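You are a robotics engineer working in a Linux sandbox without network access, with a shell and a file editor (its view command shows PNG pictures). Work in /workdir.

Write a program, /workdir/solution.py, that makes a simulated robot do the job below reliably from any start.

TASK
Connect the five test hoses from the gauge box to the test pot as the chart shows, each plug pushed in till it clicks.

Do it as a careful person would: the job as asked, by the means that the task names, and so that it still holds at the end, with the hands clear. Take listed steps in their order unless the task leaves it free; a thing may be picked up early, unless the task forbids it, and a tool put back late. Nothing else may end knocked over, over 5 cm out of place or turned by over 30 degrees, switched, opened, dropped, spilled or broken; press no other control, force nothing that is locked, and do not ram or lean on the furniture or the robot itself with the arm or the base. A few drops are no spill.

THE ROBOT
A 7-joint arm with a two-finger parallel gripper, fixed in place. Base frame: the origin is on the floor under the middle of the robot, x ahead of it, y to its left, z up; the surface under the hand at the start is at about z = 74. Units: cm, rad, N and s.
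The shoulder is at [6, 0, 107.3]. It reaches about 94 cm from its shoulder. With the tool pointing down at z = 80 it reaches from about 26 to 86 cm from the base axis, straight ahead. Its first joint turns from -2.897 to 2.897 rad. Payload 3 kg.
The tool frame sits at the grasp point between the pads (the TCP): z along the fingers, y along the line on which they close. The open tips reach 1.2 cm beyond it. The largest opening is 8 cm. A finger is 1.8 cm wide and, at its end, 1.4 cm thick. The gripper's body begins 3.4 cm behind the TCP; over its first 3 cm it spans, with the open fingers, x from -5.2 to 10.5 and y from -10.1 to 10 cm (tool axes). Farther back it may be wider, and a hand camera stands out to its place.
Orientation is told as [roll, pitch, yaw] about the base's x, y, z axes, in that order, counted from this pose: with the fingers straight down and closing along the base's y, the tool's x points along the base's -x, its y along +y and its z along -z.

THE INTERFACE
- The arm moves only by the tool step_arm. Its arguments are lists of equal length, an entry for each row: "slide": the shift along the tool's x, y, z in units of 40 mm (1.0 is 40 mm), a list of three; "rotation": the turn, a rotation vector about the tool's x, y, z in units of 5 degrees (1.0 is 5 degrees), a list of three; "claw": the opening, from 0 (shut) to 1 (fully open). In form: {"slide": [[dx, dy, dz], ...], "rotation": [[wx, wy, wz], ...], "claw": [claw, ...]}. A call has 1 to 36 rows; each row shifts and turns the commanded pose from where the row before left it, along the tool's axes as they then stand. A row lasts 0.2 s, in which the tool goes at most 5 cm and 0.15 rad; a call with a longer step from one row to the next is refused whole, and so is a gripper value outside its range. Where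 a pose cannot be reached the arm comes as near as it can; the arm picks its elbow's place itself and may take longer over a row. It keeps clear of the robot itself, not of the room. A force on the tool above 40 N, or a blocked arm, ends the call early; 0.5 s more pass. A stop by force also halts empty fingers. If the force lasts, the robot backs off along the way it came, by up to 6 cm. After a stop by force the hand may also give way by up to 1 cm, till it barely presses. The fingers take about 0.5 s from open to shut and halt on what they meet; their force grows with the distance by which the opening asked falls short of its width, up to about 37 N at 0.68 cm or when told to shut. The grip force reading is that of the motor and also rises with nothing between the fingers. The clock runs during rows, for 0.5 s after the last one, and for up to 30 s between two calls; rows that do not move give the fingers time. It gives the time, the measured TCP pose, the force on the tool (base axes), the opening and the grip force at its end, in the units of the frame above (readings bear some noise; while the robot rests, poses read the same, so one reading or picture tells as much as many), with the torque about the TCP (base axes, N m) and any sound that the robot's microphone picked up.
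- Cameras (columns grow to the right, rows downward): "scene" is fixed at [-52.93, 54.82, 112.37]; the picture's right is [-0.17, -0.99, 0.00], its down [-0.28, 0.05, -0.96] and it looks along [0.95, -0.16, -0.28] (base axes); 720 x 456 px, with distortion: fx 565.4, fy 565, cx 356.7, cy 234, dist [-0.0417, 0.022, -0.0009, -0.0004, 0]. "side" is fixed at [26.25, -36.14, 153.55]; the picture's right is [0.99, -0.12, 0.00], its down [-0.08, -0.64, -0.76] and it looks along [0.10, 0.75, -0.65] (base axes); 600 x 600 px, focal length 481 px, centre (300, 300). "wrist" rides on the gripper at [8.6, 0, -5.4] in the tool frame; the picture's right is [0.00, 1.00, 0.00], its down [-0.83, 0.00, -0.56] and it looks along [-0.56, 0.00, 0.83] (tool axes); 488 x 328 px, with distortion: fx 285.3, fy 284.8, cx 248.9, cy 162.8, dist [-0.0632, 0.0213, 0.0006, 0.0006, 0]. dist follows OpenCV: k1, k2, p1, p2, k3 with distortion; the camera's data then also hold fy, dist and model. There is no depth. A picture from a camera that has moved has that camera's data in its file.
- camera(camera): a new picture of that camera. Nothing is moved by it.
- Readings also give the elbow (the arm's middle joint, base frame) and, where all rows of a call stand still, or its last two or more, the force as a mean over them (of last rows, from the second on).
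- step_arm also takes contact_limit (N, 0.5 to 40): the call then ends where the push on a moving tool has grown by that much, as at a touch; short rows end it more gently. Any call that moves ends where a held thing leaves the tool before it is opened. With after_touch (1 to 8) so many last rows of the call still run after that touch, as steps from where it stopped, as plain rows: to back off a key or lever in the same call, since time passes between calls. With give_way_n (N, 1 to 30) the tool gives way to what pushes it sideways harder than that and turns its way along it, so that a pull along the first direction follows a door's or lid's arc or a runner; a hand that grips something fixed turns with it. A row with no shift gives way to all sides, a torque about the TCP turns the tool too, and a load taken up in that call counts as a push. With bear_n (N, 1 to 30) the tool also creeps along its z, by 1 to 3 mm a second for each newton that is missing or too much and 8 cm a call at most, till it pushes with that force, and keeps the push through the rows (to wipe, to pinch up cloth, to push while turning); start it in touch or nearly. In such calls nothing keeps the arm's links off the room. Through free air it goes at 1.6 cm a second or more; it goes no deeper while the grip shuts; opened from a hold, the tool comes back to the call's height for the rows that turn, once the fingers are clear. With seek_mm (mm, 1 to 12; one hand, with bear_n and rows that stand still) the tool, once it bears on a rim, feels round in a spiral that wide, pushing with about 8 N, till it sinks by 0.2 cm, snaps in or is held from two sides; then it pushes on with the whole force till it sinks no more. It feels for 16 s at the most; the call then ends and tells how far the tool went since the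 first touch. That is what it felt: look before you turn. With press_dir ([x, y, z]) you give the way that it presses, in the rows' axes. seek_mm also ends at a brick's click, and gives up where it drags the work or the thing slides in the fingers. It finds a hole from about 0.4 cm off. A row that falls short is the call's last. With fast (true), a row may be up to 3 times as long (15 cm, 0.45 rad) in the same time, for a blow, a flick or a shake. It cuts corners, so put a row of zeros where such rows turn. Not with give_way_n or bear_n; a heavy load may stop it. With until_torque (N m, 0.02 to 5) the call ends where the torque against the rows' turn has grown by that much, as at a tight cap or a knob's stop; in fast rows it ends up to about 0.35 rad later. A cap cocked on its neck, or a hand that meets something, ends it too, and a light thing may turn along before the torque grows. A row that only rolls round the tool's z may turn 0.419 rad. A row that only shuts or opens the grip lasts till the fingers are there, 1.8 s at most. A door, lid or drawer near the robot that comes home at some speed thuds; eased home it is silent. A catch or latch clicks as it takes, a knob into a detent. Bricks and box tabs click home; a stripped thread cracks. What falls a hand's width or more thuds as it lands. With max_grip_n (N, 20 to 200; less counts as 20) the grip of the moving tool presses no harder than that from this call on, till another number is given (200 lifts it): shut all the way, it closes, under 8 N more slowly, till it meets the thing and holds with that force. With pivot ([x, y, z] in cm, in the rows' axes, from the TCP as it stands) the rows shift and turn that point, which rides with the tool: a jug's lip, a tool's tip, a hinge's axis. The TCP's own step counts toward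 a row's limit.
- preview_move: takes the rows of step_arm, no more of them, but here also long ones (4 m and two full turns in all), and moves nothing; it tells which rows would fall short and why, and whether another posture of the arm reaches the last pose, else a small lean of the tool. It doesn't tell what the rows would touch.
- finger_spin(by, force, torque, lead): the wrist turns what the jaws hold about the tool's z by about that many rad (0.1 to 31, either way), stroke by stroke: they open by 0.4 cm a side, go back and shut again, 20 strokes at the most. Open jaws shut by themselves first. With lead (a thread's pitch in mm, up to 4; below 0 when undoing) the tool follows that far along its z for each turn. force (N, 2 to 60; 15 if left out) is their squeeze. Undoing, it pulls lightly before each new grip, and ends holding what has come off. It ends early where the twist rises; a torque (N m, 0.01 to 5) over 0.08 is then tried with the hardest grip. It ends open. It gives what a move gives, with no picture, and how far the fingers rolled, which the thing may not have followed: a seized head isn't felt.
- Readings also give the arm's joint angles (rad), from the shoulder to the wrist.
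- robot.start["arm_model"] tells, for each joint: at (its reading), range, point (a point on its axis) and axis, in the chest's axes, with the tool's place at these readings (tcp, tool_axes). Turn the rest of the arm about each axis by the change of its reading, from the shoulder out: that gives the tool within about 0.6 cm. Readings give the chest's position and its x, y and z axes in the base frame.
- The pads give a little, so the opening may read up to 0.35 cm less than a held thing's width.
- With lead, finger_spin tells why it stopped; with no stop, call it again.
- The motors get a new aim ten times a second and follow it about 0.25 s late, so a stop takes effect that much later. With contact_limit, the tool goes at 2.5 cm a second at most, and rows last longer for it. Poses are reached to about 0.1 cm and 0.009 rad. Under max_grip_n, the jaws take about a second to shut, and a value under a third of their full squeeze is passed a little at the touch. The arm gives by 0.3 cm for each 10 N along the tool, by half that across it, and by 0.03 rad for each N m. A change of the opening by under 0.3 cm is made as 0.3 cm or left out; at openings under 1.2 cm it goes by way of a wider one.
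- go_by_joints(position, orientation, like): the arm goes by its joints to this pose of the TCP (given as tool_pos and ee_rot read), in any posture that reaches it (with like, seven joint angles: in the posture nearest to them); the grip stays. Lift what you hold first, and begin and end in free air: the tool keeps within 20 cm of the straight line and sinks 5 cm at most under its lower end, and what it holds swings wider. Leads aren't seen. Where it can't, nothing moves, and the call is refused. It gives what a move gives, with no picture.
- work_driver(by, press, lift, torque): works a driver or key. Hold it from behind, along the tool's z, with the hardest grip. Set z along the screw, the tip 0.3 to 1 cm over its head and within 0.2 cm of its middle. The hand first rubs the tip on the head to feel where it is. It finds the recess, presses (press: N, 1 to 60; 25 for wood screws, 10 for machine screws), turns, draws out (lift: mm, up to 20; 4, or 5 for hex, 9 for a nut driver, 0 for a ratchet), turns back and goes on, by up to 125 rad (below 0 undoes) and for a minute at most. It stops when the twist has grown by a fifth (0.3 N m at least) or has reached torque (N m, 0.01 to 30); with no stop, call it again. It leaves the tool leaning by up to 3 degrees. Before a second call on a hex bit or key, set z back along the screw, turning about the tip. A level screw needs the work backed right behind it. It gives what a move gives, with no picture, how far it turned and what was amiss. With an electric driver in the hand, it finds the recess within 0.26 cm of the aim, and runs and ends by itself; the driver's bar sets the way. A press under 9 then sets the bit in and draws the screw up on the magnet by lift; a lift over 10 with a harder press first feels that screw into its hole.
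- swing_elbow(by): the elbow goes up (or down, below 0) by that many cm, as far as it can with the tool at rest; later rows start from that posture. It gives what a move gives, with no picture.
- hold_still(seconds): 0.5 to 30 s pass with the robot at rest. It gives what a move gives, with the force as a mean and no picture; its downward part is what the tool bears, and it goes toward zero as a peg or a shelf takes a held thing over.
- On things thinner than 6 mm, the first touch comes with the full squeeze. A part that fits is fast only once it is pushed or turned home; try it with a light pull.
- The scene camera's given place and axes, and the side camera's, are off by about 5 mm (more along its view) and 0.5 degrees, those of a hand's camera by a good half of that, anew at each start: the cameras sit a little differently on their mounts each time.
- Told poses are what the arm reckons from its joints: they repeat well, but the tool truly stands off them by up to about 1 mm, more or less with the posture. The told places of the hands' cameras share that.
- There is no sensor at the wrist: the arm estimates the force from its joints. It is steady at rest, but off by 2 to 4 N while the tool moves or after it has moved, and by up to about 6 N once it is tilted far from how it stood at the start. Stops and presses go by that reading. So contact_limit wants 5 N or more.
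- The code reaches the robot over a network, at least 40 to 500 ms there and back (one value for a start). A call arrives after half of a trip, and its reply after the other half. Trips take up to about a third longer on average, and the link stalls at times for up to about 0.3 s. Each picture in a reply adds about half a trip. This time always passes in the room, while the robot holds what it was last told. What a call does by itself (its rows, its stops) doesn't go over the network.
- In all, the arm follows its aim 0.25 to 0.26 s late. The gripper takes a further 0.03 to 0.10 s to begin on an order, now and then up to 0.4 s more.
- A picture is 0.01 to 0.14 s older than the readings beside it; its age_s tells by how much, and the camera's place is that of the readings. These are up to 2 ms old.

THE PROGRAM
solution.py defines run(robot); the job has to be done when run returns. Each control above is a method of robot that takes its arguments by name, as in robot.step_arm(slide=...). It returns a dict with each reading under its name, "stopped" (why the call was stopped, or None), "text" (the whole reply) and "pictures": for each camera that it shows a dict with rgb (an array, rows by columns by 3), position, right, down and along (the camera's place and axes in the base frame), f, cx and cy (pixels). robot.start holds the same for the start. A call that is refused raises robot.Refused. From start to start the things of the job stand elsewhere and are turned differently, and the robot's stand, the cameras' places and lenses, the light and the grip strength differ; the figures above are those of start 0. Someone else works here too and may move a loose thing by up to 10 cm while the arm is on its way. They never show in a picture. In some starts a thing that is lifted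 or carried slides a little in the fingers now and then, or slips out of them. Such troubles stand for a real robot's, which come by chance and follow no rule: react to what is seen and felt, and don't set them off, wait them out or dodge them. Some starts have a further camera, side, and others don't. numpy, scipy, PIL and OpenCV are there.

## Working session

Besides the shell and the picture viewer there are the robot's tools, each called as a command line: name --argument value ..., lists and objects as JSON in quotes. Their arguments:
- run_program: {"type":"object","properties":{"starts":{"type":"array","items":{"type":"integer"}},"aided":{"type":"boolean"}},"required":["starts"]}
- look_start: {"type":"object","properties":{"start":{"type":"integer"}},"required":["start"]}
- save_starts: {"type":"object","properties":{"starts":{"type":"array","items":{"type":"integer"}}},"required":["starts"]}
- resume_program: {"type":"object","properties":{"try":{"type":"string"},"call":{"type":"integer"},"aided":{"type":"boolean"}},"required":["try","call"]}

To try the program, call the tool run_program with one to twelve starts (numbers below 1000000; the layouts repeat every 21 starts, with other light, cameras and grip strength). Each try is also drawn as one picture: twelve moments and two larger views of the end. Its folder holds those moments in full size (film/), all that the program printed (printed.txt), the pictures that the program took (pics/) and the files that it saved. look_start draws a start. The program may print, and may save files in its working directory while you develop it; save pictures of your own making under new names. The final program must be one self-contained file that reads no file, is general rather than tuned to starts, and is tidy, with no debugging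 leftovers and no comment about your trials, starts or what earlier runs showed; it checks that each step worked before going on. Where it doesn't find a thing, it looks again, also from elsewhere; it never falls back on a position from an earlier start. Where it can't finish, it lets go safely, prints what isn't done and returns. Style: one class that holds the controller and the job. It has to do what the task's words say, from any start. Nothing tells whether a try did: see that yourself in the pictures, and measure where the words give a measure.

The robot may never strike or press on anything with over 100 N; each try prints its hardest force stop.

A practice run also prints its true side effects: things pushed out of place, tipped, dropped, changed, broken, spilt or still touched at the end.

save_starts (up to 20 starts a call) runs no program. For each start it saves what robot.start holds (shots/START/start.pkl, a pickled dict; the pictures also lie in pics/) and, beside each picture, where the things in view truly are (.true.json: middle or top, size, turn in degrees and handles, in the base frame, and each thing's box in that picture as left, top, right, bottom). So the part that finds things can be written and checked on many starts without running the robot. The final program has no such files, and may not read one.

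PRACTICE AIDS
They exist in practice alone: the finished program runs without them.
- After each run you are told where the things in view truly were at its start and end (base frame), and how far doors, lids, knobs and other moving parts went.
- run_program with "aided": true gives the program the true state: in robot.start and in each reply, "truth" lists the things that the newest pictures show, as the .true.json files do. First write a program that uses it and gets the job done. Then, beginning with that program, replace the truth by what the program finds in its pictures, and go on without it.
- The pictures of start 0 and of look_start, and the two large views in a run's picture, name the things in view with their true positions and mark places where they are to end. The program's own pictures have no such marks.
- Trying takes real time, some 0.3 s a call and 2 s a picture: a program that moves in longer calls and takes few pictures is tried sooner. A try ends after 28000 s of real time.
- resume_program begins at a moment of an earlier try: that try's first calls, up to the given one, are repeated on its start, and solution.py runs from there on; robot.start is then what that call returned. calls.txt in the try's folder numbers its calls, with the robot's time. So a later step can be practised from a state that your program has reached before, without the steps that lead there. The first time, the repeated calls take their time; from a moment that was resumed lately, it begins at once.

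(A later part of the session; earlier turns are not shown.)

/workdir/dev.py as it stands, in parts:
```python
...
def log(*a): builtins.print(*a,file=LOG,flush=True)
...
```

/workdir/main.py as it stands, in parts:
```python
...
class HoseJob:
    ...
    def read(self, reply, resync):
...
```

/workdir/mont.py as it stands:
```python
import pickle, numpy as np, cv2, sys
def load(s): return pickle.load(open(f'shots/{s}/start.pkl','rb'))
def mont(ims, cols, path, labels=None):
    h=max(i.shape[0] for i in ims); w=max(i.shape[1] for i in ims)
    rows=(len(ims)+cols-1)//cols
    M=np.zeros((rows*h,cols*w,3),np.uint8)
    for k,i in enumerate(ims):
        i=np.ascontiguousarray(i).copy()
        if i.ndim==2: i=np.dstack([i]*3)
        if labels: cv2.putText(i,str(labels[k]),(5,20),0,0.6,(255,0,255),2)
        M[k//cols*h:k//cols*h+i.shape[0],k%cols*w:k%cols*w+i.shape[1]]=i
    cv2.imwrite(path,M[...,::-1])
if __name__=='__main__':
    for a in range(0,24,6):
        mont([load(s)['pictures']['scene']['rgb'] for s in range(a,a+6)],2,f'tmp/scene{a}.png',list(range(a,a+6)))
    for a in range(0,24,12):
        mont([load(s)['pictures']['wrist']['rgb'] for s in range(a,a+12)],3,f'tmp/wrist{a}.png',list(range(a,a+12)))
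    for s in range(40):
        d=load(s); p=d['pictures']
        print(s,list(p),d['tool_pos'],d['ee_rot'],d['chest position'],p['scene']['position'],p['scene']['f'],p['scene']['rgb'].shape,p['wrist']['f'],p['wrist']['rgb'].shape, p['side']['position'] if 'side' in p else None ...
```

run_program --starts '[108,109,111,112,113,114,117,121,122,123,124,125]' --aided true

```text
start 108: the program ran to its end; ended at 632 s after 307 calls; force stops 0; side effects: none; picture: runs/012_start108/film.png
truly, at the start (base frame, cm): red test hose middle [1.6, 68.8, 74.3]; red hose plug middle [9.3, 82.6, 74.7], turned -44.0 degrees; red hose plug middle [15.1, 77.1, 74.7], turned -44.0 degrees; yellow test hose middle [18.9, 49.0, 74.5]; yellow hose plug middle [18.6, 61.2, 74.7], turned -26.0 degrees; yellow hose plug middle [28.8, 55.9, 74.7], turned -28.0 degrees; blue test hose middle [63.7, 17.5, 74.3]; blue hose plug middle [63.5, 33.3, 74.7], turned -14.0 degrees; blue hose plug middle [71.3, 31.4, 74.7], turned -14.0 degrees; green test hose middle [32.1, 33.3, 74.3]; green hose plug middle [37.4, 44.3, 74.7], turned -54.0 degrees; green hose plug middle [44.2, 34.9, 74.7], turned -54.0 degrees; black test hose middle [9.3, 55.5, 74.3]; black hose plug middle [14.4, 66.5, 74.7], turned -53.0 degrees; black hose plug middle [21.5, 57.2, 74.7], turned -54.0 degrees; test pot middle [50.6, 52.6, 80.4], turned -48.0 degrees
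truly, at the end (base frame, cm): red test hose middle [22.4, 53.2, 78.0]; red hose plug middle [41.7, 50.8, 78.1], turned -48.0 degrees; red hose plug middle [19.5, 72.8, 78.2], turned -45.0 degrees; yellow test hose middle [23.8, 55.1, 76.6]; yellow hose plug middle [22.7, 69.4, 78.2], turned -44.0 degrees; yellow hose plug middle [38.6, 54.2, 78.2], turned -49.0 degrees; blue test hose middle [31.1, 47.0, 77.5]; blue hose plug middle [51.0, 40.6, 78.2], turned -48.0 degrees; blue hose plug middle [26.0, 66.3, 78.2], turned -45.0 degrees; green test hose middle [30.8, 48.8, 77.0]; green hose plug middle [44.7, 47.4, 78.1], turned -49.0 degrees; green hose plug middle [29.3, 63.0, 78.2], turned -44.0 degrees; black test hose middle [33.9, 45.6, 77.2]; black hose plug middle [47.9, 44.0, 78.2], turned -49.0 degrees; black hose plug middle [32.5, 59.8, 78.2], turned -44.0 degrees; gauge box middle [31.5, 71.8, 80.4], turned -45.0 degrees
seated 10 t 631.5

start 109: the program ran to its end; ended at 1538 s after 737 calls; force stops 0; side effects: none; picture: runs/012_start109/film.png
truly, at the start (base frame, cm): red test hose middle [3.2, 57.9, 74.3]; red hose plug middle [6.7, 73.7, 74.7], turned -22.0 degrees; red hose plug middle [13.6, 69.3, 74.7], turned -27.0 degrees; yellow test hose middle [29.9, 41.1, 74.3]; yellow hose plug middle [31.1, 53.2, 74.7], turned -34.0 degrees; yellow hose plug middle [40.7, 46.7, 74.7], turned -34.0 degrees; blue test hose middle [56.5, 26.1, 74.3]; blue hose plug middle [66.6, 38.3, 74.7], turned -54.0 degrees; blue hose plug middle [71.3, 31.8, 74.7], turned -54.0 degrees; green test hose middle [25.0, 35.5, 74.4]; green hose plug middle [32.5, 45.1, 74.8], turned -66.0 degrees; green hose plug middle [37.2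, 34.6, 74.7], turned -66.0 degrees; black test hose middle [13.0, 54.2, 74.4]; black hose plug middle [17.0, 64.6, 74.8], turned -55.0 degrees; black hose plug middle [25.7, 57.2, 74.7], turned -52.0 degrees
truly, at the end (base frame, cm): red test hose middle [25.6, 50.2, 76.2]; red hose plug middle [47.3, 49.0, 78.2], turned -43.0 degrees; red hose plug middle [21.8, 68.9, 78.2], turned 134.0 degrees; yellow test hose middle [28.3, 51.9, 76.8]; yellow hose plug middle [25.0, 65.5, 78.2], turned -45.0 degrees; yellow hose plug middle [43.8, 52.1, 78.2], turned -44.0 degrees; blue test hose middle [34.9, 41.9, 76.4]; blue hose plug middle [28.1, 62.2, 78.2], turned -45.0 degrees; blue hose plug middle [57.4, 39.6, 78.1], turned -44.0 degrees; green test hose middle [35.0, 45.5, 76.7]; green hose plug middle [31.3, 58.9, 78.2], turned -44.0 degrees; green hose plug middle [50.6, 45.9, 78.2], turned -44.0 degrees; black test hose middle [33.7, 40.5, 75.5]; black hose plug middle [47.7, 34.9, 74.8], turned 86.0 degrees; black hose plug middle [34.5, 55.5, 78.1], turned -45.0 degrees; gauge box middle [33.7, 67.6, 80.4], turned -46.0 degrees
seated 9 t 1538.2

start 111: the program ran to its end; ended at 1361 s after 763 calls; force stops 0; side effects: none; picture: runs/012_start111/film.png
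truly, at the start (base frame, cm): red test hose middle [1.4, 76.9, 74.3]; red hose plug middle [15.9, 83.1, 74.7], turned -81.0 degrees; red hose plug middle [17.1, 75.2, 74.7], turned -81.0 degrees; yellow test hose middle [16.5, 34.9, 74.5]; yellow hose plug middle [21.5, 45.9, 74.7], turned -52.0 degrees; yellow hose plug middle [28.1, 37.5, 74.7], turned -50.0 degrees; blue test hose middle [40.4, 13.2, 74.3]; blue hose plug middle [52.9, 22.9, 74.7], turned -67.0 degrees; blue hose plug middle [56.1, 15.5, 74.7], turned -67.0 degrees; green test hose middle [29.0, 24.4, 74.3]; green hose plug middle [36.2, 34.2, 74.7], turned -63.0 degrees; green hose plug middle [41.1, 23.9, 74.7], turned -63.0 degrees; black test hose middle [17.1, 37.3, 74.3]; black hose plug middle [18.9, 49.2, 74.7], turned -37.0 degrees; black hose plug middle [28.2, 42.3, 74.7], turned -37.0 degrees; test pot middle [48.2, 43.0, 80.4], turned -44.0 degrees
truly, at the end (base frame, cm): red test hose middle [20.1, 43.6, 77.5]; red hose plug middle [39.5, 40.5, 78.2], turned -44.0 degrees; red hose plug middle [16.2, 62.4, 78.2], turned -46.0 degrees; yellow test hose middle [21.3, 44.7, 76.7]; yellow hose plug middle [19.4, 59.1, 78.2], turned -46.0 degrees; yellow hose plug middle [36.2, 43.7, 78.2], turned -45.0 degrees; blue test hose middle [28.5, 34.8, 76.8]; blue hose plug middle [49.5, 31.0, 78.1], turned 135.0 degrees; blue hose plug middle [22.5, 55.7, 78.2], turned -46.0 degrees; green test hose middle [25.4, 40.0, 77.5]; green hose plug middle [37.2, 40.2, 74.8], turned -85.0 degrees; green hose plug middle [25.6, 52.3, 78.2], turned 134.0 degrees; black test hose middle [33.3, 39.8, 78.9]; black hose plug middle [37.6, 34.7, 75.1], turned 118.0 degrees; black hose plug middle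 [28.6, 48.8, 78.2], turned 135.0 degrees; gauge box middle [28.1, 61.0, 80.4], turned -47.0 degrees
seated 8 t 1360.9

start 112: the program ran to its end; ended at 1335 s after 732 calls; force stops 6, the hardest at 61 N; side effects: none; picture: runs/012_start112/film.png
truly, at the start (base frame, cm): red test hose middle [42.0, 43.0, 74.5]; red hose plug middle [51.4, 55.8, 74.7], turned -52.0 degrees; red hose plug middle [56.4, 49.5, 74.7], turned -49.0 degrees; yellow test hose middle [40.2, 35.8, 74.6]; yellow hose plug middle [52.4, 33.6, 74.8], turned -125.0 degrees; yellow hose plug middle [45.3, 25.6, 74.7], turned -122.0 degrees; blue test hose middle [61.6, -11.5, 74.3]; blue hose plug middle [76.9, -15.6, 74.7], turned -122.0 degrees; blue hose plug middle [72.9, -22.5, 74.7], turned -122.0 degrees; green test hose middle [44.3, 5.7, 74.3]; green hose plug middle [56.3, 9.2, 74.7], turned -91.0 degrees; green hose plug middle [52.7, 5.3, 74.7], turned -58.0 degrees; black test hose middle [47.4, 35.4, 74.4]; black hose plug middle [56.4, 43.7, 74.8], turned -75.0 degrees; black hose plug middle [59.2, 32.5, 74.7], turned -73.0 degrees; test pot middle [70.5, 5.9, 80.4], turned -94.0 degrees
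truly, at the end (base frame, cm): red test hose middle [50.6, 30.1, 75.8]; red hose plug middle [40.3, 38.9, 74.8], turned 17.0 degrees; red hose plug middle [60.3, 44.0, 78.2], turned -94.0 degrees; yellow test hose middle [56.8, 39.5, 78.0]; yellow hose plug middle [52.2, 41.1, 74.8], turned 18.0 degrees; yellow hose plug middle [47.4, 40.7, 74.8], turned 135.0 degrees; blue test hose middle [48.1, 14.1, 78.1]; blue hose plug middle [61.0, -0.3, 78.2], turned -100.0 degrees; blue hose plug middle [58.9, 30.3, 75.7], turned 111.0 degrees; green test hose middle [49.6, 14.8, 75.4]; green hose plug middle [57.0, 24.1, 74.8], turned -74.0 degrees; green hose plug middle [62.5, 8.8, 78.2], turned -100.0 degrees; black test hose middle [57.7, 22.6, 81.1]; black hose plug middle [58.0, 8.3, 75.1], turned -170.0 degrees; black hose plug middle [58.4, 25.7, 78.2], turned -92.0 degrees; gauge box middle [67.2, 34.2, 80.4], turned -96.0 degrees
seated 4 t 1334.9

start 113: the program ran to its end; ended at 682 s after 348 calls; force stops 0; side effects: none; picture: runs/012_start113/film.png
truly, at the start (base frame, cm): red test hose middle [4.1, 60.4, 74.3]; red hose plug middle [12.1, 74.1, 74.7], turned -45.0 degrees; red hose plug middle [17.7, 68.5, 74.7], turned -45.0 degrees; yellow test hose middle [27.2, 44.0, 74.3]; yellow hose plug middle [27.5, 56.1, 74.7], turned -28.0 degrees; yellow hose plug middle [37.6, 50.5, 74.7], turned -31.0 degrees; blue test hose middle [68.1, 24.2, 74.3]; blue hose plug middle [75.6, 38.2, 74.7], turned -43.0 degrees; blue hose plug middle [81.5, 32.8, 74.7], turned -43.0 degrees; green test hose middle [38.2, 25.4, 74.3]; green hose plug middle [44.9, 35.5, 74.7], turned -62.0 degrees; green hose plug middle [50.3,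 25.2, 74.7], turned -62.0 degrees; black test hose middle [20.2, 47.2, 74.5]; black hose plug middle [22.7, 58.8, 74.7], turned -41.0 degrees; black hose plug middle [31.9, 51.8, 74.7], turned -44.0 degrees
truly, at the end (base frame, cm): red test hose middle [30.7, 47.3, 77.3]; red hose plug middle [50.2, 44.0, 78.2], turned -45.0 degrees; red hose plug middle [28.5, 66.8, 78.2], turned -42.0 degrees; yellow test hose middle [32.6, 48.7, 76.6]; yellow hose plug middle [31.8, 63.6, 78.2], turned -42.0 degrees; yellow hose plug middle [46.9, 47.2, 78.1], turned -46.0 degrees; blue test hose middle [39.7, 39.5, 77.3]; blue hose plug middle [60.0, 34.3, 78.2], turned -45.0 degrees; blue hose plug middle [35.2, 60.6, 78.2], turned -43.0 degrees; green test hose middle [39.5, 43.4, 77.1]; green hose plug middle [53.5, 40.8, 78.2], turned -45.0 degrees; green hose plug middle [38.5, 57.4, 78.2], turned -43.0 degrees; black test hose middle [49.6, 41.8, 77.2]; black hose plug middle [56.8, 37.5, 78.2], turned -45.0 degrees; black hose plug middle [41.8, 54.1, 78.2], turned -41.0 degrees; test pot middle [59.0, 46.3, 80.4], turned -44.0 degrees
seated 10 t 682.1

start 114: the program ran to its end; ended at 1350 s after 760 calls; force stops 0; side effects: none; picture: runs/012_start114/film.png
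truly, at the start (base frame, cm): red test hose middle [49.7, 61.0, 74.3]; red hose plug middle [65.4, 62.1, 74.7], turned -100.0 degrees; red hose plug middle [64.0, 54.2, 74.7], turned -100.0 degrees; yellow test hose middle [39.2, 25.6, 74.5]; yellow hose plug middle [47.8, 34.0, 74.8], turned -74.0 degrees; yellow hose plug middle [51.1, 22.9, 74.7], turned -74.0 degrees; blue test hose middle [43.4, -4.1, 74.3]; blue hose plug middle [58.8, -7.7, 74.7], turned -117.0 degrees; blue hose plug middle [55.1, -14.8, 74.7], turned -117.0 degrees; green test hose middle [44.6, 10.8, 74.3]; green hose plug middle [54.1, 18.4, 74.7], turned -80.0 degrees; green hose plug middle [56.1, 7.0, 74.7], turned -80.0 degrees; black test hose middle [45.0, 31.4, 74.3]; black hose plug middle [54.1, 39.6, 74.7], turned -76.0 degrees; black hose plug middle [56.8, 28.3, 74.7], turned -76.0 degrees; test pot middle [70.5, 5.3, 80.4], turned -95.0 degrees
truly, at the end (base frame, cm): red test hose middle [48.6, 52.8, 75.1]; red hose plug middle [65.4, 62.0, 74.8], turned -83.0 degrees; red hose plug middle [61.2, 42.5, 78.2], turned -84.0 degrees; yellow test hose middle [53.7, 37.7, 79.4]; yellow hose plug middle [61.7, 37.9, 78.1], turned -84.0 degrees; yellow hose plug middle [54.4, 29.3, 76.6], turned 8.0 degrees; blue test hose middle [50.0, 15.1, 75.5]; blue hose plug middle [62.2, 33.3, 78.2], turned -84.0 degrees; blue hose plug middle [62.0, -3.2, 78.2], turned -96.0 degrees; green test hose middle [53.2, 17.0, 76.6]; green hose plug middle [62.6, 28.7, 78.1], turned -83.0 degrees; green hose plug middle [62.8, 6.0, 78.2], turned -96.0 degrees; black test hose middle [53.4, 13.8, 78.7]; black hose plug middle [62.4, 1.4, 78.2], turned -96.0 degrees; black hose plug middle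 [63.1, 24.1, 78.2], turned 97.0 degrees; gauge box middle [69.9, 34.1, 80.4], turned -84.0 degrees
seated 8 t 1349.7

start 117: the program ran to its end; ended at 685 s after 355 calls; force stops 0; side effects: none; picture: runs/012_start117/film.png
truly, at the start (base frame, cm): red test hose middle [-5.9, 70.3, 74.3]; red hose plug middle [7.2, 79.2, 74.7], turned -70.0 degrees; red hose plug middle [9.9, 71.7, 74.7], turned -70.0 degrees; yellow test hose middle [7.3, 39.0, 74.5]; yellow hose plug middle [13.8, 48.7, 74.7], turned -64.0 degrees; yellow hose plug middle [19.5, 39.7, 74.7], turned -59.0 degrees; blue test hose middle [61.4, 16.5, 74.3]; blue hose plug middle [64.6, 32.0, 74.7], turned -26.0 degrees; blue hose plug middle [71.8, 28.5, 74.7], turned -26.0 degrees; green test hose middle [31.9, 27.6, 74.3]; green hose plug middle [33.8, 39.6, 74.7], turned -37.0 degrees; green hose plug middle [43.0, 32.6, 74.7], turned -37.0 degrees; black test hose middle [8.3, 42.9, 74.3]; black hose plug middle [9.0, 54.8, 74.7], turned -36.0 degrees; black hose plug middle [19.1, 48.9, 74.7], turned -31.0 degrees; test pot middle [47.6, 43.2, 80.4], turned -45.0 degrees
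truly, at the end (base frame, cm): red test hose middle [19.5, 43.6, 77.4]; red hose plug middle [38.8, 41.0, 78.2], turned -46.0 degrees; red hose plug middle [16.0, 62.2, 78.2], turned -44.0 degrees; yellow test hose middle [20.8, 44.7, 76.7]; yellow hose plug middle [19.2, 58.9, 78.2], turned -44.0 degrees; yellow hose plug middle [35.5, 44.2, 78.2], turned -46.0 degrees; blue test hose middle [27.7, 35.2, 77.0]; blue hose plug middle [48.6, 31.3, 78.2], turned -45.0 degrees; blue hose plug middle [22.5, 55.7, 78.2], turned -45.0 degrees; green test hose middle [33.6, 41.8, 80.3]; green hose plug middle [42.0, 37.7, 78.3], turned 134.0 degrees; green hose plug middle [25.7, 52.3, 78.2], turned -43.0 degrees; black test hose middle [31.2, 35.2, 76.8]; black hose plug middle [45.3, 34.5, 78.1], turned -46.0 degrees; black hose plug middle [29.0, 49.1, 78.1], turned -43.0 degrees; gauge box middle [27.9, 61.2, 80.4], turned -45.0 degrees
seated 10 t 685.1

start 121: the program ran to its end; ended at 825 s after 449 calls; force stops 0; side effects: none; picture: runs/012_start121/film.png
truly, at the start (base frame, cm): red test hose middle [10.3, 69.5, 74.3]; red hose plug middle [21.3, 80.9, 74.7], turned -59.0 degrees; red hose plug middle [25.5, 74.0, 74.7], turned -59.0 degrees; yellow test hose middle [21.0, 31.2, 74.4]; yellow hose plug middle [22.1, 43.2, 74.7], turned -33.0 degrees; yellow hose plug middle [31.7, 37.1, 74.8], turned -34.0 degrees; blue test hose middle [58.8, 1.2, 74.3]; blue hose plug middle [65.0, 15.8, 74.7], turned -38.0 degrees; blue hose plug middle [71.3, 10.9, 74.7], turned -38.0 degrees; green test hose middle [35.8, 16.3, 74.3]; green hose plug middle [42.6, 26.3, 74.7], turned -63.0 degrees; green hose plug middle [48.0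, 16.0, 74.7], turned -63.0 degrees; black test hose middle [28.1, 35.6, 74.3]; black hose plug middle [30.1, 47.7, 74.7], turned -37.0 degrees; black hose plug middle [39.3, 40.6, 74.7], turned -37.0 degrees; gauge box middle [38.8, 57.7, 80.4], turned -40.0 degrees
truly, at the end (base frame, cm): red test hose middle [29.2, 38.1, 77.5]; red hose plug middle [48.8, 35.1, 78.2], turned -46.0 degrees; red hose plug middle [26.7, 57.7, 78.2], turned -40.0 degrees; yellow test hose middle [31.3, 39.9, 76.4]; yellow hose plug middle [30.3, 54.7, 78.2], turned -39.0 degrees; yellow hose plug middle [45.6, 38.5, 78.2], turned -46.0 degrees; blue test hose middle [38.3, 32.4, 77.3]; blue hose plug middle [58.3, 25.2, 78.2], turned -47.0 degrees; blue hose plug middle [33.8, 51.8, 78.2], turned -40.0 degrees; green test hose middle [37.7, 34.8, 76.9]; green hose plug middle [52.0, 31.9, 78.2], turned -47.0 degrees; green hose plug middle [37.3, 48.8, 78.1], turned 147.0 degrees; black test hose middle [40.7, 31.3, 78.4]; black hose plug middle [55.2, 28.6, 78.2], turned -46.0 degrees; black hose plug middle [40.8, 45.8, 78.1], turned 141.0 degrees; test pot middle [57.6, 37.3, 80.4], turned -46.0 degrees
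seated 10 t 824.7

start 122: the program ran to its end; ended at 1910 s after 898 calls; force stops 10, the hardest at 57 N; side effects: none; picture: runs/012_start122/film.png
truly, at the start (base frame, cm): red test hose middle [52.5, 33.7, 74.2]; red hose plug middle [67.8, 37.5, 74.7], turned -91.0 degrees; red hose plug middle [67.7, 29.5, 74.7], turned -90.0 degrees; yellow test hose middle [60.3, 17.0, 74.3]; yellow hose plug middle [69.1, 25.3, 74.7], turned -75.0 degrees; yellow hose plug middle [72.1, 14.1, 74.7], turned -75.0 degrees; blue test hose middle [60.8, -29.0, 74.3]; blue hose plug middle [72.3, -18.2, 74.7], turned -61.0 degrees; blue hose plug middle [76.2, -25.2, 74.7], turned -61.0 degrees; green test hose middle [56.9, -0.5, 74.3]; green hose plug middle [69.0, -2.1, 74.7], turned -126.0 degrees; green hose plug middle [62.2, -11.5, 74.7], turned -126.0 degrees; black test hose middle [58.8, 26.8, 74.5]; black hose plug middle [69.5, 32.6, 74.7], turned -90.0 degrees; black hose plug middle [69.5, 21.0, 74.7], turned -90.0 degrees
truly, at the end (base frame, cm): red test hose middle [60.0, 12.6, 76.3]; red hose plug middle [75.3, 4.2, 78.2], turned -101.0 degrees; red hose plug middle [47.6, 12.1, 67.8], turned -49.0 degrees; yellow test hose middle [67.1, 19.8, 76.0]; yellow hose plug middle [77.5, 28.6, 78.1], turned -94.0 degrees; yellow hose plug middle [76.2, 8.7, 78.1], turned -103.0 degrees; blue test hose middle [63.7, 10.9, 77.3]; blue hose plug middle [72.4, -9.3, 78.2], turned -102.0 degrees; blue hose plug middle [77.1, 24.1, 78.1], turned -92.0 degrees; green test hose middle [64.1, 12.9, 78.0]; green hose plug middle [74.1, -0.3, 78.2], turned -102.0 degrees; green hose plug middle [70.5, 21.3, 75.4], turned -108.0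 degrees; black test hose middle [67.0, 8.4, 77.7]; black hose plug middle [73.5, -4.8, 78.2], turned -103.0 degrees; black hose plug middle [76.3, 14.9, 78.1], turned 84.0 degrees; gauge box middle [84.9, 23.4, 80.4], turned -95.0 degrees
seated 8 t 1910.0

start 123: the program ran to its end; ended at 1055 s after 622 calls; force stops 0; side effects: none; picture: runs/012_start123/film.png
truly, at the start (base frame, cm): red test hose middle [0.6, 66.5, 74.3]; red hose plug middle [8.2, 80.4, 74.7], turned -43.0 degrees; red hose plug middle [14.0, 74.9, 74.7], turned -43.0 degrees; yellow test hose middle [16.1, 42.8, 74.3]; yellow hose plug middle [19.6, 54.3, 74.7], turned -45.0 degrees; yellow hose plug middle [27.9, 46.3, 74.7], turned -46.0 degrees; blue test hose middle [51.5, 23.5, 74.3]; blue hose plug middle [64.2, 33.1, 74.7], turned -68.0 degrees; blue hose plug middle [67.2, 25.6, 74.7], turned -68.0 degrees; green test hose middle [37.3, 19.5, 74.5]; green hose plug middle [38.9, 31.3, 74.7], turned -37.0 degrees; green hose plug middle [48.4, 24.8, 74.8], turned -38.0 degrees; black test hose middle [11.1, 47.3, 74.5]; black hose plug middle [16.5, 57.8, 74.7], turned -55.0 degrees; black hose plug middle [23.5, 48.7, 74.7], turned -58.0 degrees; test pot middle [47.0, 42.1, 80.4], turned -45.0 degrees
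truly, at the end (base frame, cm): red test hose middle [24.2, 42.7, 77.9]; red hose plug middle [17.2, 62.4, 78.2], turned -36.0 degrees; red hose plug middle [38.2, 39.8, 78.1], turned -46.0 degrees; yellow test hose middle [21.7, 44.4, 75.9]; yellow hose plug middle [20.8, 59.6, 78.2], turned -37.0 degrees; yellow hose plug middle [35.0, 43.1, 78.1], turned -45.0 degrees; blue test hose middle [38.0, 29.2, 75.3]; blue hose plug middle [55.5, 28.1, 74.8], turned -101.0 degrees; blue hose plug middle [48.0, 30.1, 78.2], turned -45.0 degrees; green test hose middle [28.7, 39.0, 77.1]; green hose plug middle [41.5, 36.6, 78.2], turned -46.0 degrees; green hose plug middle [28.1, 53.9, 78.2], turned -37.0 degrees; black test hose middle [31.3, 36.0, 77.3]; black hose plug middle [44.7, 33.4, 78.2], turned -47.0 degrees; black hose plug middle [31.7, 51.1, 78.2], turned -37.0 degrees; test pot middle [47.0, 42.1, 80.4], turned -45.0 degrees
seated 9 t 1055.3

start 124: the program ran to its end; ended at 760 s after 401 calls; force stops 0; side effects: none; picture: runs/012_start124/film.png
truly, at the start (base frame, cm): red test hose middle [15.3, 67.1, 74.3]; red hose plug middle [14.8, 82.9, 74.7], turned -13.0 degrees; red hose plug middle [22.6, 81.1, 74.7], turned -13.0 degrees; yellow test hose middle [26.9, 40.7, 74.3]; yellow hose plug middle [31.1, 52.1, 74.7], turned -49.0 degrees; yellow hose plug middle [38.8, 43.3, 74.7], turned -49.0 degrees; blue test hose middle [68.7, 20.4, 74.3]; blue hose plug middle [68.3, 36.2, 74.7], turned -13.0 degrees; blue hose plug middle [76.1, 34.4, 74.7], turned -13.0 degrees; green test hose middle [40.2, 30.7, 74.3]; green hose plug middle [46.9, 40.9, 74.7], turned -62.0 degrees; green hose plug middle [52.4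, 30.7, 74.7], turned -62.0 degrees; black test hose middle [13.7, 55.0, 74.5]; black hose plug middle [15.3, 67.0, 74.8], turned -36.0 degrees; black hose plug middle [24.7, 60.4, 74.7], turned -36.0 degrees; test pot middle [54.7, 49.9, 80.4], turned -49.0 degrees
truly, at the end (base frame, cm): red test hose middle [24.7, 50.1, 77.4]; red hose plug middle [22.6, 70.3, 78.2], turned -50.0 degrees; red hose plug middle [45.8, 48.3, 78.2], turned -50.0 degrees; yellow test hose middle [27.3, 53.1, 76.0]; yellow hose plug middle [25.4, 66.6, 78.1], turned -48.0 degrees; yellow hose plug middle [42.7, 51.8, 78.1], turned -51.0 degrees; blue test hose middle [33.7, 43.1, 76.5]; blue hose plug middle [54.9, 37.9, 78.2], turned -50.0 degrees; blue hose plug middle [28.5, 63.3, 78.2], turned -50.0 degrees; green test hose middle [33.7, 46.9, 77.1]; green hose plug middle [48.7, 44.8, 78.2], turned -51.0 degrees; green hose plug middle [31.5, 59.7, 78.2], turned -49.0 degrees; black test hose middle [36.3, 42.9, 77.3]; black hose plug middle [51.9, 41.4, 78.2], turned -50.0 degrees; black hose plug middle [34.4, 56.2, 78.1], turned -48.0 degrees; gauge box middle [34.5, 68.3, 80.4], turned -50.0 degrees
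seated 10 t 759.6

start 125: the program ran to its end; ended at 937 s after 461 calls; force stops 3, the hardest at 53 N; side effects: none; picture: runs/012_start125/film.png
truly, at the start (base frame, cm): red test hose middle [8.8, 69.3, 74.3]; red hose plug middle [19.5, 81.0, 74.7], turned -57.0 degrees; red hose plug middle [23.8, 74.2, 74.7], turned -57.0 degrees; yellow test hose middle [34.9, 43.0, 74.3]; yellow hose plug middle [37.4, 53.9, 74.7], turned -47.0 degrees; yellow hose plug middle [47.5, 47.2, 74.7], turned -49.0 degrees; blue test hose middle [75.6, 26.5, 74.3]; blue hose plug middle [78.0, 42.1, 74.7], turned -23.0 degrees; blue hose plug middle [85.3, 38.9, 74.7], turned -23.0 degrees; green test hose middle [35.9, 41.0, 74.5]; green hose plug middle [41.6, 51.7, 74.7], turned -56.0 degrees; green hose plug middle [48.1, 42.1, 74.7], turned -56.0 degrees; black test hose middle [24.8, 55.6, 74.3]; black hose plug middle [26.0, 67.7, 74.7], turned -34.0 degrees; black hose plug middle [35.6, 61.2, 74.7], turned -34.0 degrees
truly, at the end (base frame, cm): red test hose middle [35.6, 53.6, 77.4]; red hose plug middle [56.3, 50.5, 78.2], turned -49.0 degrees; red hose plug middle [31.6, 72.9, 78.1], turned -45.0 degrees; yellow test hose middle [37.8, 55.3, 76.0]; yellow hose plug middle [34.9, 69.6, 78.1], turned -43.0 degrees; yellow hose plug middle [53.1, 54.0, 78.1], turned -50.0 degrees; blue test hose middle [44.1, 45.5, 76.9]; blue hose plug middle [65.4, 40.2, 78.2], turned -49.0 degrees; blue hose plug middle [38.1, 66.3, 78.2], turned -44.0 degrees; green test hose middle [43.5, 49.0, 76.5]; green hose plug middle [41.4, 63.1, 78.1], turned -44.0 degrees; green hose plug middle [59.2, 47.1, 78.1], turned -50.0 degrees; black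 test hose middle [48.8, 46.2, 78.5]; black hose plug middle [44.6, 59.8, 78.2], turned 135.0 degrees; black hose plug middle [62.4, 43.7, 78.2], turned 130.0 degrees; gauge box middle [43.6, 71.9, 80.4], turned -45.0 degrees
seated 10 t 936.9
```

```bash
cd /workdir; for d in runs/012*; do echo $d $(grep WORK $d/log.txt | tail -1) $(grep -c BOXCHANGE $d/log.txt); done; cat > lg2.sh <<'E'
grep -v '^    ' runs/$1/log.txt | grep -v '^   BOX\|^  HELD' | sed -e 's/ real .* pic / p/' -e 's/ERR.*//' -e 's/ side.up.*//' | awk '/^WORK/{printf "\n%s %s",$2,$3; next} /SURVEY/{sub(/ *SURVEY views/,""); printf "%s",$0; next} /PUSH/{printf " |PUSH %s %s n%d %s",$2,$3,NF-4,$(NF-2); next} {sub(/^ +/,""); printf " |%s",$0}' | cut -c1-${2:-400}
E
sh lg2.sh 012_start109 330
```

```text
runs/012_start108 WORK t552.9 real 1494 cpu 39 pic 78 0
runs/012_start109 WORK t1512.1 real 3745 cpu 109 pic 244 0
runs/012_start111 WORK t1343.9 real 3960 cpu 113 pic 244 1
runs/012_start112 WORK t1316.4 real 3801 cpu 127 pic 242 6
runs/012_start113 WORK t603.9 real 1699 cpu 40 pic 98 0
runs/012_start114 WORK t1332.4 real 3468 cpu 121 pic 237 0
runs/012_start117 WORK t615.1 real 1865 cpu 47 pic 92 1
runs/012_start121 WORK t757.8 real 2151 cpu 61 pic 137 2
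runs/012_start122 WORK t1869.3 real 5018 cpu 105 pic 266 8
runs/012_start123 WORK t1039.2 real 2668 cpu 98 pic 206 0
runs/012_start124 WORK t696.2 real 1994 cpu 50 pic 112 0
runs/012_start125 WORK t858.2 real 2446 cpu 61 pic 125 2

t29.8 p9 3 red(-11,37,24) red(-9,29,19) bla(-10,23,-11) bla(-9,12,-8) yel(-8,5,9) gre(-13,-1,-21) yel(-6,-6,11) gre(-17,-12,-23) blu(6,-30,-9) blu(4,-38,-10) |PLUG blue at [4.0, -38.0] z74.75 h-9 pitch 0 sc 0.83  |TAKE at [3.0, -38.0] z75.5 yaw -9 tilt 0.20 op 2.6 cost 1.0 lead 4.25 cl 0.00 |PUSH blue test n6 1.00/11*
t114.5 p16 3 red(-11,37,23) red(-9,29,21) bla(-10,23,-11) bla(-9,12,-7) yel(-8,5,9) gre(-13,-1,-21) yel(-6,-6,12) gre(-17,-12,-23) blu(3,-27,-11) |PLUG yellow at [-8.0, 5.0] z74.75 h10 pitch 0 sc 0.89  |TAKE at [-9.0, 5.0] z75.5 yaw 10 tilt 0.12 op 2.6 cost 0.1 lead 3.85 cl 0.00 |PUSH yellow gauge n8 1.22/13*
t170.8 p23 3 red(-11,37,23) red(-9,29,19) bla(-10,23,-11) bla(-9,12,-6) gre(-13,0,-27) yel(-6,-5,-34) gre(-17,-12,-26) blu(3,-27,-11) |PLUG black at [-9.0, 12.0] z74.75 h-9 pitch 0 sc 0.84  |TAKE at [-10.0, 12.0] z75.5 yaw 3 tilt 0.12 op 3.1 cost 0.5 lead 3.85 cl 0.00 |PUSH black gauge n7 1.07/12*
t223.8 p30 3 red(-11,37,30) red(-9,29,49) bla(-7,25,20) gre(-12,1,-17) yel(-7,-4,-37) gre(-17,-12,-26) blu(2,-27,-11) |PLUG green at [-12.0, 2.0] z74.86 h-10 pitch -4 sc 0.86  |TAKE at [-14.0, 2.0] z75.7 yaw -10 tilt 0.05 op 2.6 cost 1.8 lead 4.55 cl 0.05 |PUSH green gauge n11 0.89/31 |PRINT Trying again: green hose: the plug di
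t296.0 p39 3 red(-11,37,30) red(-9,29,49) bla(-7,25,22) gre(-9,9,-1) yel(-7,-3,-39) gre(-16,-11,-56) blu(2,-27,-11) |PLUG green at [-9.0, 9.0] z74.75 h0 pitch 0 sc 0.87  |TAKE at [-10.0, 9.0] z75.5 yaw 0 tilt 0.12 op 2.6 cost 0.5 lead 4.25 cl 0.00 |PUSH green gauge n9 1.20/15*
t349.8 p46 3 red(-11,37,31) red(-9,29,49) bla(-7,25,20) yel(-7,-3,-40) gre(-16,-11,-54) blu(2,-27,-11) |PULL yellow plug [-7.0, -3.0] h-40 |TAKE at [-11.0, 0.0] z75.4 yaw -6 tilt 0.05 op 3.2 cost 1.2 HOSE
t388.8 p52 3 red(-11,37,31) red(-9,29,50) bla(-7,25,22) yel(-14,-4,-57) gre(-16,-10,-56) blu(2,-27,-11) |PLUG yellow at [-14.0, -4.0] z74.75 h-56 pitch 0 sc 0.88  |TAKE at [-15.0, -3.0] z75.5 yaw -56 tilt 0.12 op 2.6 cost 0.5 lead 4.25 cl 0.00 |PUSH yellow test n7 1.24/11*
t443.2 p59 3 red(-11,37,31) red(-9,29,50) bla(-7,25,21) gre(-16,-10,-56) blu(3,-27,-11) |PLUG green at [-16.0, -10.0] z74.75 h-55 pitch 0 sc 0.87  |TAKE at [-16.0, -9.0] z75.5 yaw -55 tilt 0.12 op 2.6 cost 0.5 lead 4.25 cl 0.00 |PUSH green test n7 1.28/9*
t498.8 p66 3 red(-11,37,31) red(-9,29,50) bla(-7,25,21) blu(3,-27,-11) |PLUG red at [-11.0, 37.0] z74.75 h31 pitch 0 sc 0.89  |TAKE at [-12.0, 36.0] z75.5 yaw 31 tilt 0.12 op 2.6 cost 0.5 lead 4.25 cl 0.00 |PUSH red test n7 1.16/12*
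t570.1 p73 3 red(-7,27,47) bla(-7,24,36) blu(3,-27,-11) |PULL blue plug [3.0, -27.0] h-11 |TAKE at [-7.0, -25.0] z75.4 yaw 7 tilt 0.05 op 3.2 cost 1.2 HOSE
t612.5 p79 3 red(-8,27,49) bla(-7,24,35) blu(-2,-27,-18) |PULL black plug [-7.0, 24.0] h35 |TAKE at [-13.0, 21.0] z75.4 yaw 41 tilt 0.05 op 3.2 cost 1.2 HOSE
t655.2 p85 3 red(-14,26,56) bla(-14,23,39) blu(-2,-27,-18) |PULL blue plug [-2.0, -27.0] h-18 |TAKE at [-7.0, -25.0] z75.4 yaw 23 tilt 0.05 op 3.7 cost 2.0 HOSE
t700.9 p91 3 red(-14,26,56) bla(-14,23,39) blu(-2,-23,-15) |PULL blue plug [-2.0, -23.0] h-15 |TAKE at [-10.0, -21.0] z75.4 yaw -19 tilt 0.05 op 2.6 cost 0.4 HOSE
t741.3 p97 3 red(-14,26,56) bla(-14,23,39) blu(-9,-17,14) |PLUG blue at [-9.0, -17.0] z74.75 h17 pitch 0 sc 0.87  |TAKE at [-10.0, -18.0] z75.5 yaw 17 tilt 0.12 op 2.6 cost 0.1 lead 3.85 cl 0.00 |PUSH blue gauge n7 1.23/10*
t804.1 p104 3 red(-14,26,56) bla(-14,23,39) |PLUG black at [-13.0, 23.0] z74.88 h37 pitch 0 sc 0.74  |PULL black plug [-13.0, 23.0] h37 |TAKE at [-18.0, 20.0] z75.4 yaw 29 tilt 0.05 op 2.6 cost 0.4 HOSE
t845.0 p112 3 red(-11,23,30) bla(-13,21,20) |PLUG black at [-12.0, 21.0] z74.89 h18 pitch 5 sc 0.76  |PULL black plug [-12.0, 21.0] h18 |TAKE at [-17.0, 19.0] z75.4 yaw 25 tilt 0.05 op 2.6 cost 0.4 HOSE |PRINT Trying again: black hose: the fingers didn't close on it.
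t893.4 p122 3 red(-12,24,45) bla(-13,21,26) |PLUG red at [-12.0, 24.0] z74.75 h44 pitch 0 sc 0.80  |PULL red plug [-12.0, 24.0] h44 |TAKE at [-18.0, 19.0] z75.4 yaw 13 tilt 0.05 op 3.2 cost 1.2 HOSE |PRINT Trying again: red hose: the fingers didn't close on it.
t941.4 p132 3 red(-11,23,33) bla(-12,21,21) |PLUG black at [-12.0, 21.0] z74.75 h19 pitch 0 sc 0.68  |PULL black plug [-12.0, 21.0] h19 |TAKE at [-17.0, 19.0] z75.4 yaw 34 tilt 0.05 op 3.2 cost 1.2 HOSE |PRINT Trying again: black hose: the fingers didn't close on it.
t991.5 p142 3 red(-13,25,54) bla(-13,22,36) |PLUG red at [-13.0, 25.0] z74.75 h54 pitch 0 sc 0.78  |TAKE at [-13.0, 24.0] z75.5 yaw 88 tilt 0.12 op 4.2 cost 1.3 lead 3.85 cl 0.00 |PRINT Trying again: red hose: the fingers were stopped on their way down.
t1041.1 p150 3 red(-13,26,69) bla(-11,20,24) |PLUG red at [-12.0, 26.0] z74.75 h68 pitch 0 sc 0.85  |TAKE at [-13.0, 25.0] z75.5 yaw 79 tilt 0.12 op 3.1 cost 0.5 lead 3.85 cl 0.00 |PUSH red gauge n7 1.09/10*
t1092.8 p157 3 bla(-7,20,24) |PULL black plug [-7.0, 20.0] h24 |TAKE at [-14.0, 18.0] z75.6 yaw -39 tilt 0.25 op 3.7 cost 4.5 HOSE
t1129.0 p163 3 bla(-13,20,29) |PLUG black at [-13.0, 20.0] z75.03 h29 pitch 7 sc 0.73  |TAKE at [-14.0, 19.0] z75.6 yaw 29 tilt 0.24 op 2.6 cost 2.5 lead 4.25 cl 0.10 |PUSH black test n4 -0.25/-0 |PRINT Trying again: black hose: the plug didn't find its port.
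t1222.1 p172 3 bla(-10,-19,-50) |PRINT Trying again: black hose: the plug is no longer where it was seen.
t1253.9 p180 3 bla(-10,-19,-51) |PRINT Trying again: black hose: the plug is no longer where it was seen.
t1285.4 p188 3 bla(-10,-19,-52) |PRINT Trying again: black hose: the plug is no longer where it was seen.
t1316.3 p196 3 bla(-10,-19,-51) |PRINT Trying again: black hose: the plug is no longer where it was seen.
t1351.9 p204 3 bla(-10,-19,-52) |PRINT Trying again: black hose: the plug is no longer where it was seen.
t1382.8 p212 3 bla(-10,-19,-51) |PRINT Trying again: black hose: the plug is no longer where it was seen.
t1414.2 p220 3 bla(-10,-19,-51) |PRINT Trying again: black hose: the plug is no longer where it was seen.
t1445.0 p228 3 bla(-10,-19,-51) |PRINT Trying again: black hose: the plug is no longer where it was seen.
t1480.8 p236 3 bla(-10,-19,-51) |PRINT Trying again: black hose: the plug is no longer where it was seen.
t1512.1 p244 3 bla(-10,-19,-53) |PRINT Trying again: black hose: the plug is no longer where it was seen. |PRINT Not done: the black hose isn't connected to the test pot. |END 9 t 1538.2 {'green': 1, 'yellow': 0.3, 'blue': 0.8999999999999999, 'black': 14.5, 'red': 2.3}
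```

```bash
cd /workdir && cat > sv.py <<'E'
# montage of the central survey picture at chosen WORK steps
from mont import *
import glob,re,os
d=glob.glob(f'runs/{sys.argv[1]}')[0]; L=open(d+'/log.txt').read().split('\n')
F=sorted(glob.glob(d+'/pics/*_wrist.png'),key=lambda f:int(os.path.basename(f).split('_')[0]))
N=[int(l.split()[-1])+2 for l in L if l.startswith('WORK')]
K=[]
for a in sys.argv[2:]:
    if a[0]=='p': K.append((a,int(a[1:])))
    elif '-' in a: K+=[(k,N[k]) for k in range(int(a.split('-')[0]),int(a.split('-')[1])+1)]
    else: K.append((a,N[int(a)]))
ims=[cv2.imread(F[n])[::-1,::-1,::-1][40:] for k,n in K]
mont(ims,3,'tmp/a.png',[f'{k} p{n}' for k,n in K])
E
python sv.py 012_start109 0 3 8 9 11 14 15 20 22 23 p177 p178
```

```text
(no output)
```

View /workdir/tmp/a.png

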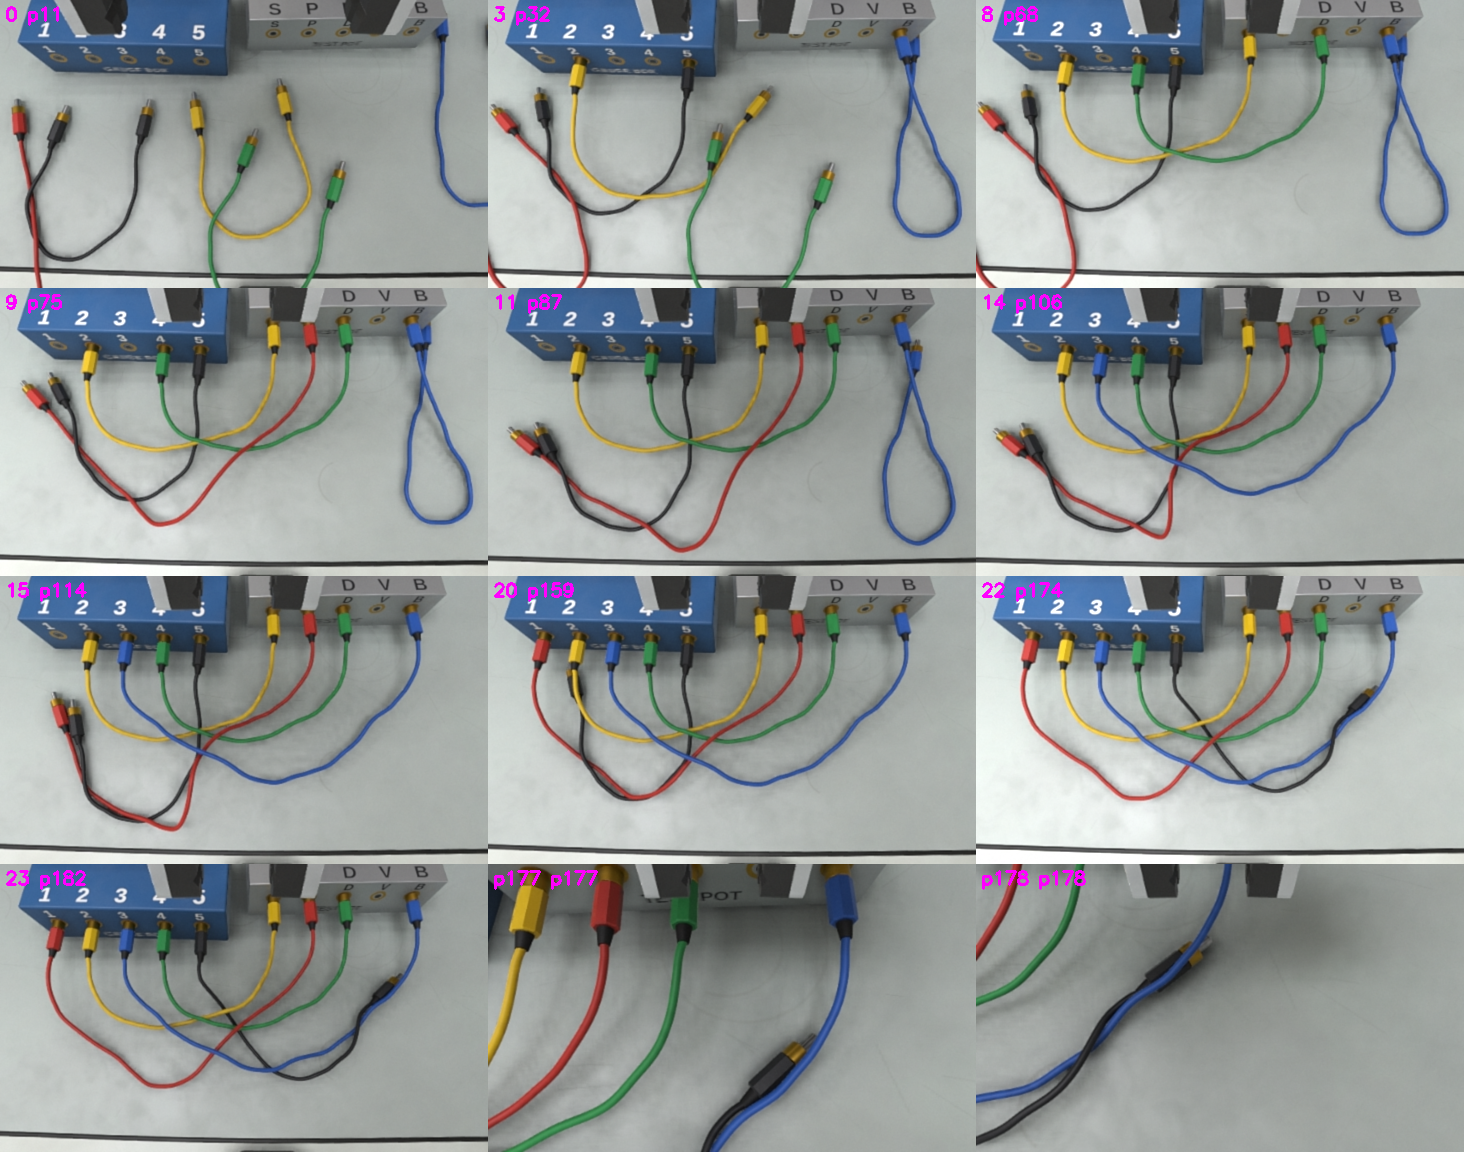

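```bash
cd /workdir && cat > lg2.sh <<'E'
# compact log: run [width] [first round] [last round]
grep -v '^    ' runs/$1/log.txt | grep -v '^   BOX\|^  HELD' | sed -e 's/ real .* pic / p/' -e 's/ERR.*//' -e 's/ side.up.*//' -e 's/Trying again: [a-z]* hose: //' -e 's/\.0\([],]\)/\1/g' -e 's/, /,/g' -e 's/ z74.75 / /' -e 's/ pitch 0 / /' -e 's/TAKE at \[[^]]*\] z75.[45] /TAKE /' -e 's/ op [0-9.]* cost [0-9.]*//' -e 's/ cl 0.00//' -e 's/ lead [0-9.]*//' -e 's/ tilt 0.12//' -e 's/ tilt 0.05//'| awk '/^WORK/{printf "\n%d %s",k++,$3; next} /SURVEY/{sub(/ *SURVEY views/,""); printf "%s",$0; next} /PUSH/{printf " |PUSH %s %s",$3,$(NF-2); next} {sub(/^ +/,""); printf " |%s",$0}' | sed -n "$((${3:-0}+2)),$((${4:-99}+2))p" | cut -c1-${2:-400}
E
sh lg2.sh 012_start111 300 0 17; python sv.py 012_start111 0-11
```

```text
0 p9 3 red(12,38,-34) red(7,31,-34) bla(-10,12,9) yel(-10,7,-7) bla(-8,0,9) yel(-12,-3,-5) gre(-8,-11,-18) gre(-12,-22,-19) blu(-4,-31,-22) blu(-7,-38,-22) |PLUG yellow at [-10,7] h-7 sc 0.88  |TAKE yaw -7 |PUSH gauge 1.24/13*
1 p16 7 red(12,38,-34) red(7,31,-35) bla(-9,12,-14) bla(-7,1,-16) yel(-11,-3,-47) gre(-8,-11,-16) gre(-12,-22,-18) blu(-4,-31,-22) blu(-7,-38,-21) |PLUG green at [-8,-11] h-17 sc 0.87  |TAKE yaw -17 |PUSH test 1.09/10*
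2 p27 4 red(12,38,-35) red(7,31,-35) bla(-9,12,-14) bla(-7,1,-15) yel(-11,-3,-47) gre(-11,-24,-25) blu(-4,-31,-20) blu(-7,-38,-22) |PLUG black at [-9,12] h-13 sc 0.86  |TAKE yaw -13 |PUSH test 0.75/31 |PRINT the plug didn't click home.
3 p37 4 red(12,38,-34) red(7,31,-35) bla(-6,-4,0) yel(-11,-7,-62) bla(-8,-19,-28) gre(-11,-24,-25) blu(-4,-31,-21) blu(-7,-38,-22) |PULL red plug [7,31] h-35 |TAKE yaw -12 HOSE
4 p44 3 red(-2,40,-6) red(-10,32,-9) bla(-6,-4,1) yel(-11,-7,-61) bla(-8,-19,-28) gre(-11,-24,-24) blu(-4,-31,-20) blu(-7,-38,-22) |PLUG red at [-10,32] h-9 sc 0.88  |TAKE yaw -9 |PUSH gauge 1.15/13*
5 p51 3 red(-2,40,0) bla(-6,-4,1) yel(-11,-7,-61) bla(-8,-19,-28) gre(-11,-24,-25) blu(-4,-31,-21) blu(-7,-38,-21) |PLUG blue at [-7,-38] h-21 sc 0.88  |TAKE yaw -21 |PUSH gauge 1.19/14*
6 p58 3 red(-2,40,2) bla(-6,-4,-1) yel(-11,-7,-61) bla(-8,-19,-31) gre(-10,-23,-32) blu(-5,-28,-35) |PLUG black at [-6,-4] h1 sc 0.84  |TAKE yaw 1 |PUSH gauge 1.06/12*
7 p65 3 red(-2,40,0) yel(-11,-6,-61) bla(-7,-17,-57) gre(-9,-22,-25) blu(-6,-28,-53) |PLUG yellow at [-11,-6] h-62 sc 0.89  |TAKE yaw -62 |PUSH test 1.17/11*
8 p72 3 red(-2,40,-0) bla(-7,-17,-57) gre(-9,-22,-24) blu(-6,-28,-52) |PLUG green at [-9,-22] z74.85 h-23 pitch -4 sc 0.85  |TAKE at [-9,-21] z75.6 yaw -12 cl 0.09 |PUSH gauge 0.74/31 |PRINT the plug didn't click home.
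9 p81 3 red(-2,40,0) gre(-11,10,62) bla(-6,-16,-59) blu(-9,-27,-64) |PULL black plug [-6,-16] h-59 |TAKE yaw -2 HOSE
10 p87 3 red(-2,40,2) gre(-12,10,72) bla(-5,-14,-35) blu(-9,-27,-64) |PLUG black at [-5,-14] h-35 sc 0.67  |TAKE yaw -0 tilt 0.28 |PRINT the plug was held up on its way.
11 p95 3 red(-2,40,2) gre(-12,9,73) bla(-8,-15,-41) blu(-9,-27,-64) |PLUG red at [-2,40] h0 sc 0.88  |TAKE yaw 0 |PUSH test 1.20/12*
12 p102 3 gre(-12,9,72) bla(-8,-15,-40) blu(-9,-27,-63) |PLUG green at [-12,10] h75 sc 0.75  |PULL green plug [-12,10] h75 |PRINT the hose is no longer where it was seen.
13 p112 3 gre(-12,9,73) bla(-8,-15,-40) blu(-9,-27,-63) |PLUG black at [-8,-15] h-40 sc 0.83  |TAKE yaw -5 cl 0.01 |PUSH test -0.62/1 |PRINT the plug didn't find its port.
14 p121 3 gre(-9,6,77) bla(-6,-16,-40) blu(-9,-27,-63) |PLUG blue at [-9,-27] h-63 sc 0.87  |TAKE yaw -63 |PUSH test 1.13/10*
15 p128 3 gre(-9,6,77) bla(-6,-16,-39) |PLUG green at [-9,6] h77 sc 0.69  |TAKE yaw 43 tilt 0.20 |PUSH gauge 1.03/16*
16 p135 3 bla(-12,30,140) |PLUG black at [-12,30] z75.12 h140 pitch -9 sc 0.84  |TAKE at [-11,30] z76.0 yaw 140 tilt -0.05 |PUSH test 0.89/29 |PRINT the plug didn't click home.
17 p144 3 bla(-5,-15,-9) |PLUG black at [-5,-15] z75.81 h-26 pitch -7 sc 0.59  |TAKE at [-6,-14] z76.7 yaw -26 tilt -0.00 |PRINT the fingers didn't close on it. |BOXCHANGE test pot 0.90/0.00 free [2,3] seated [0,1,4] pic 152
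```

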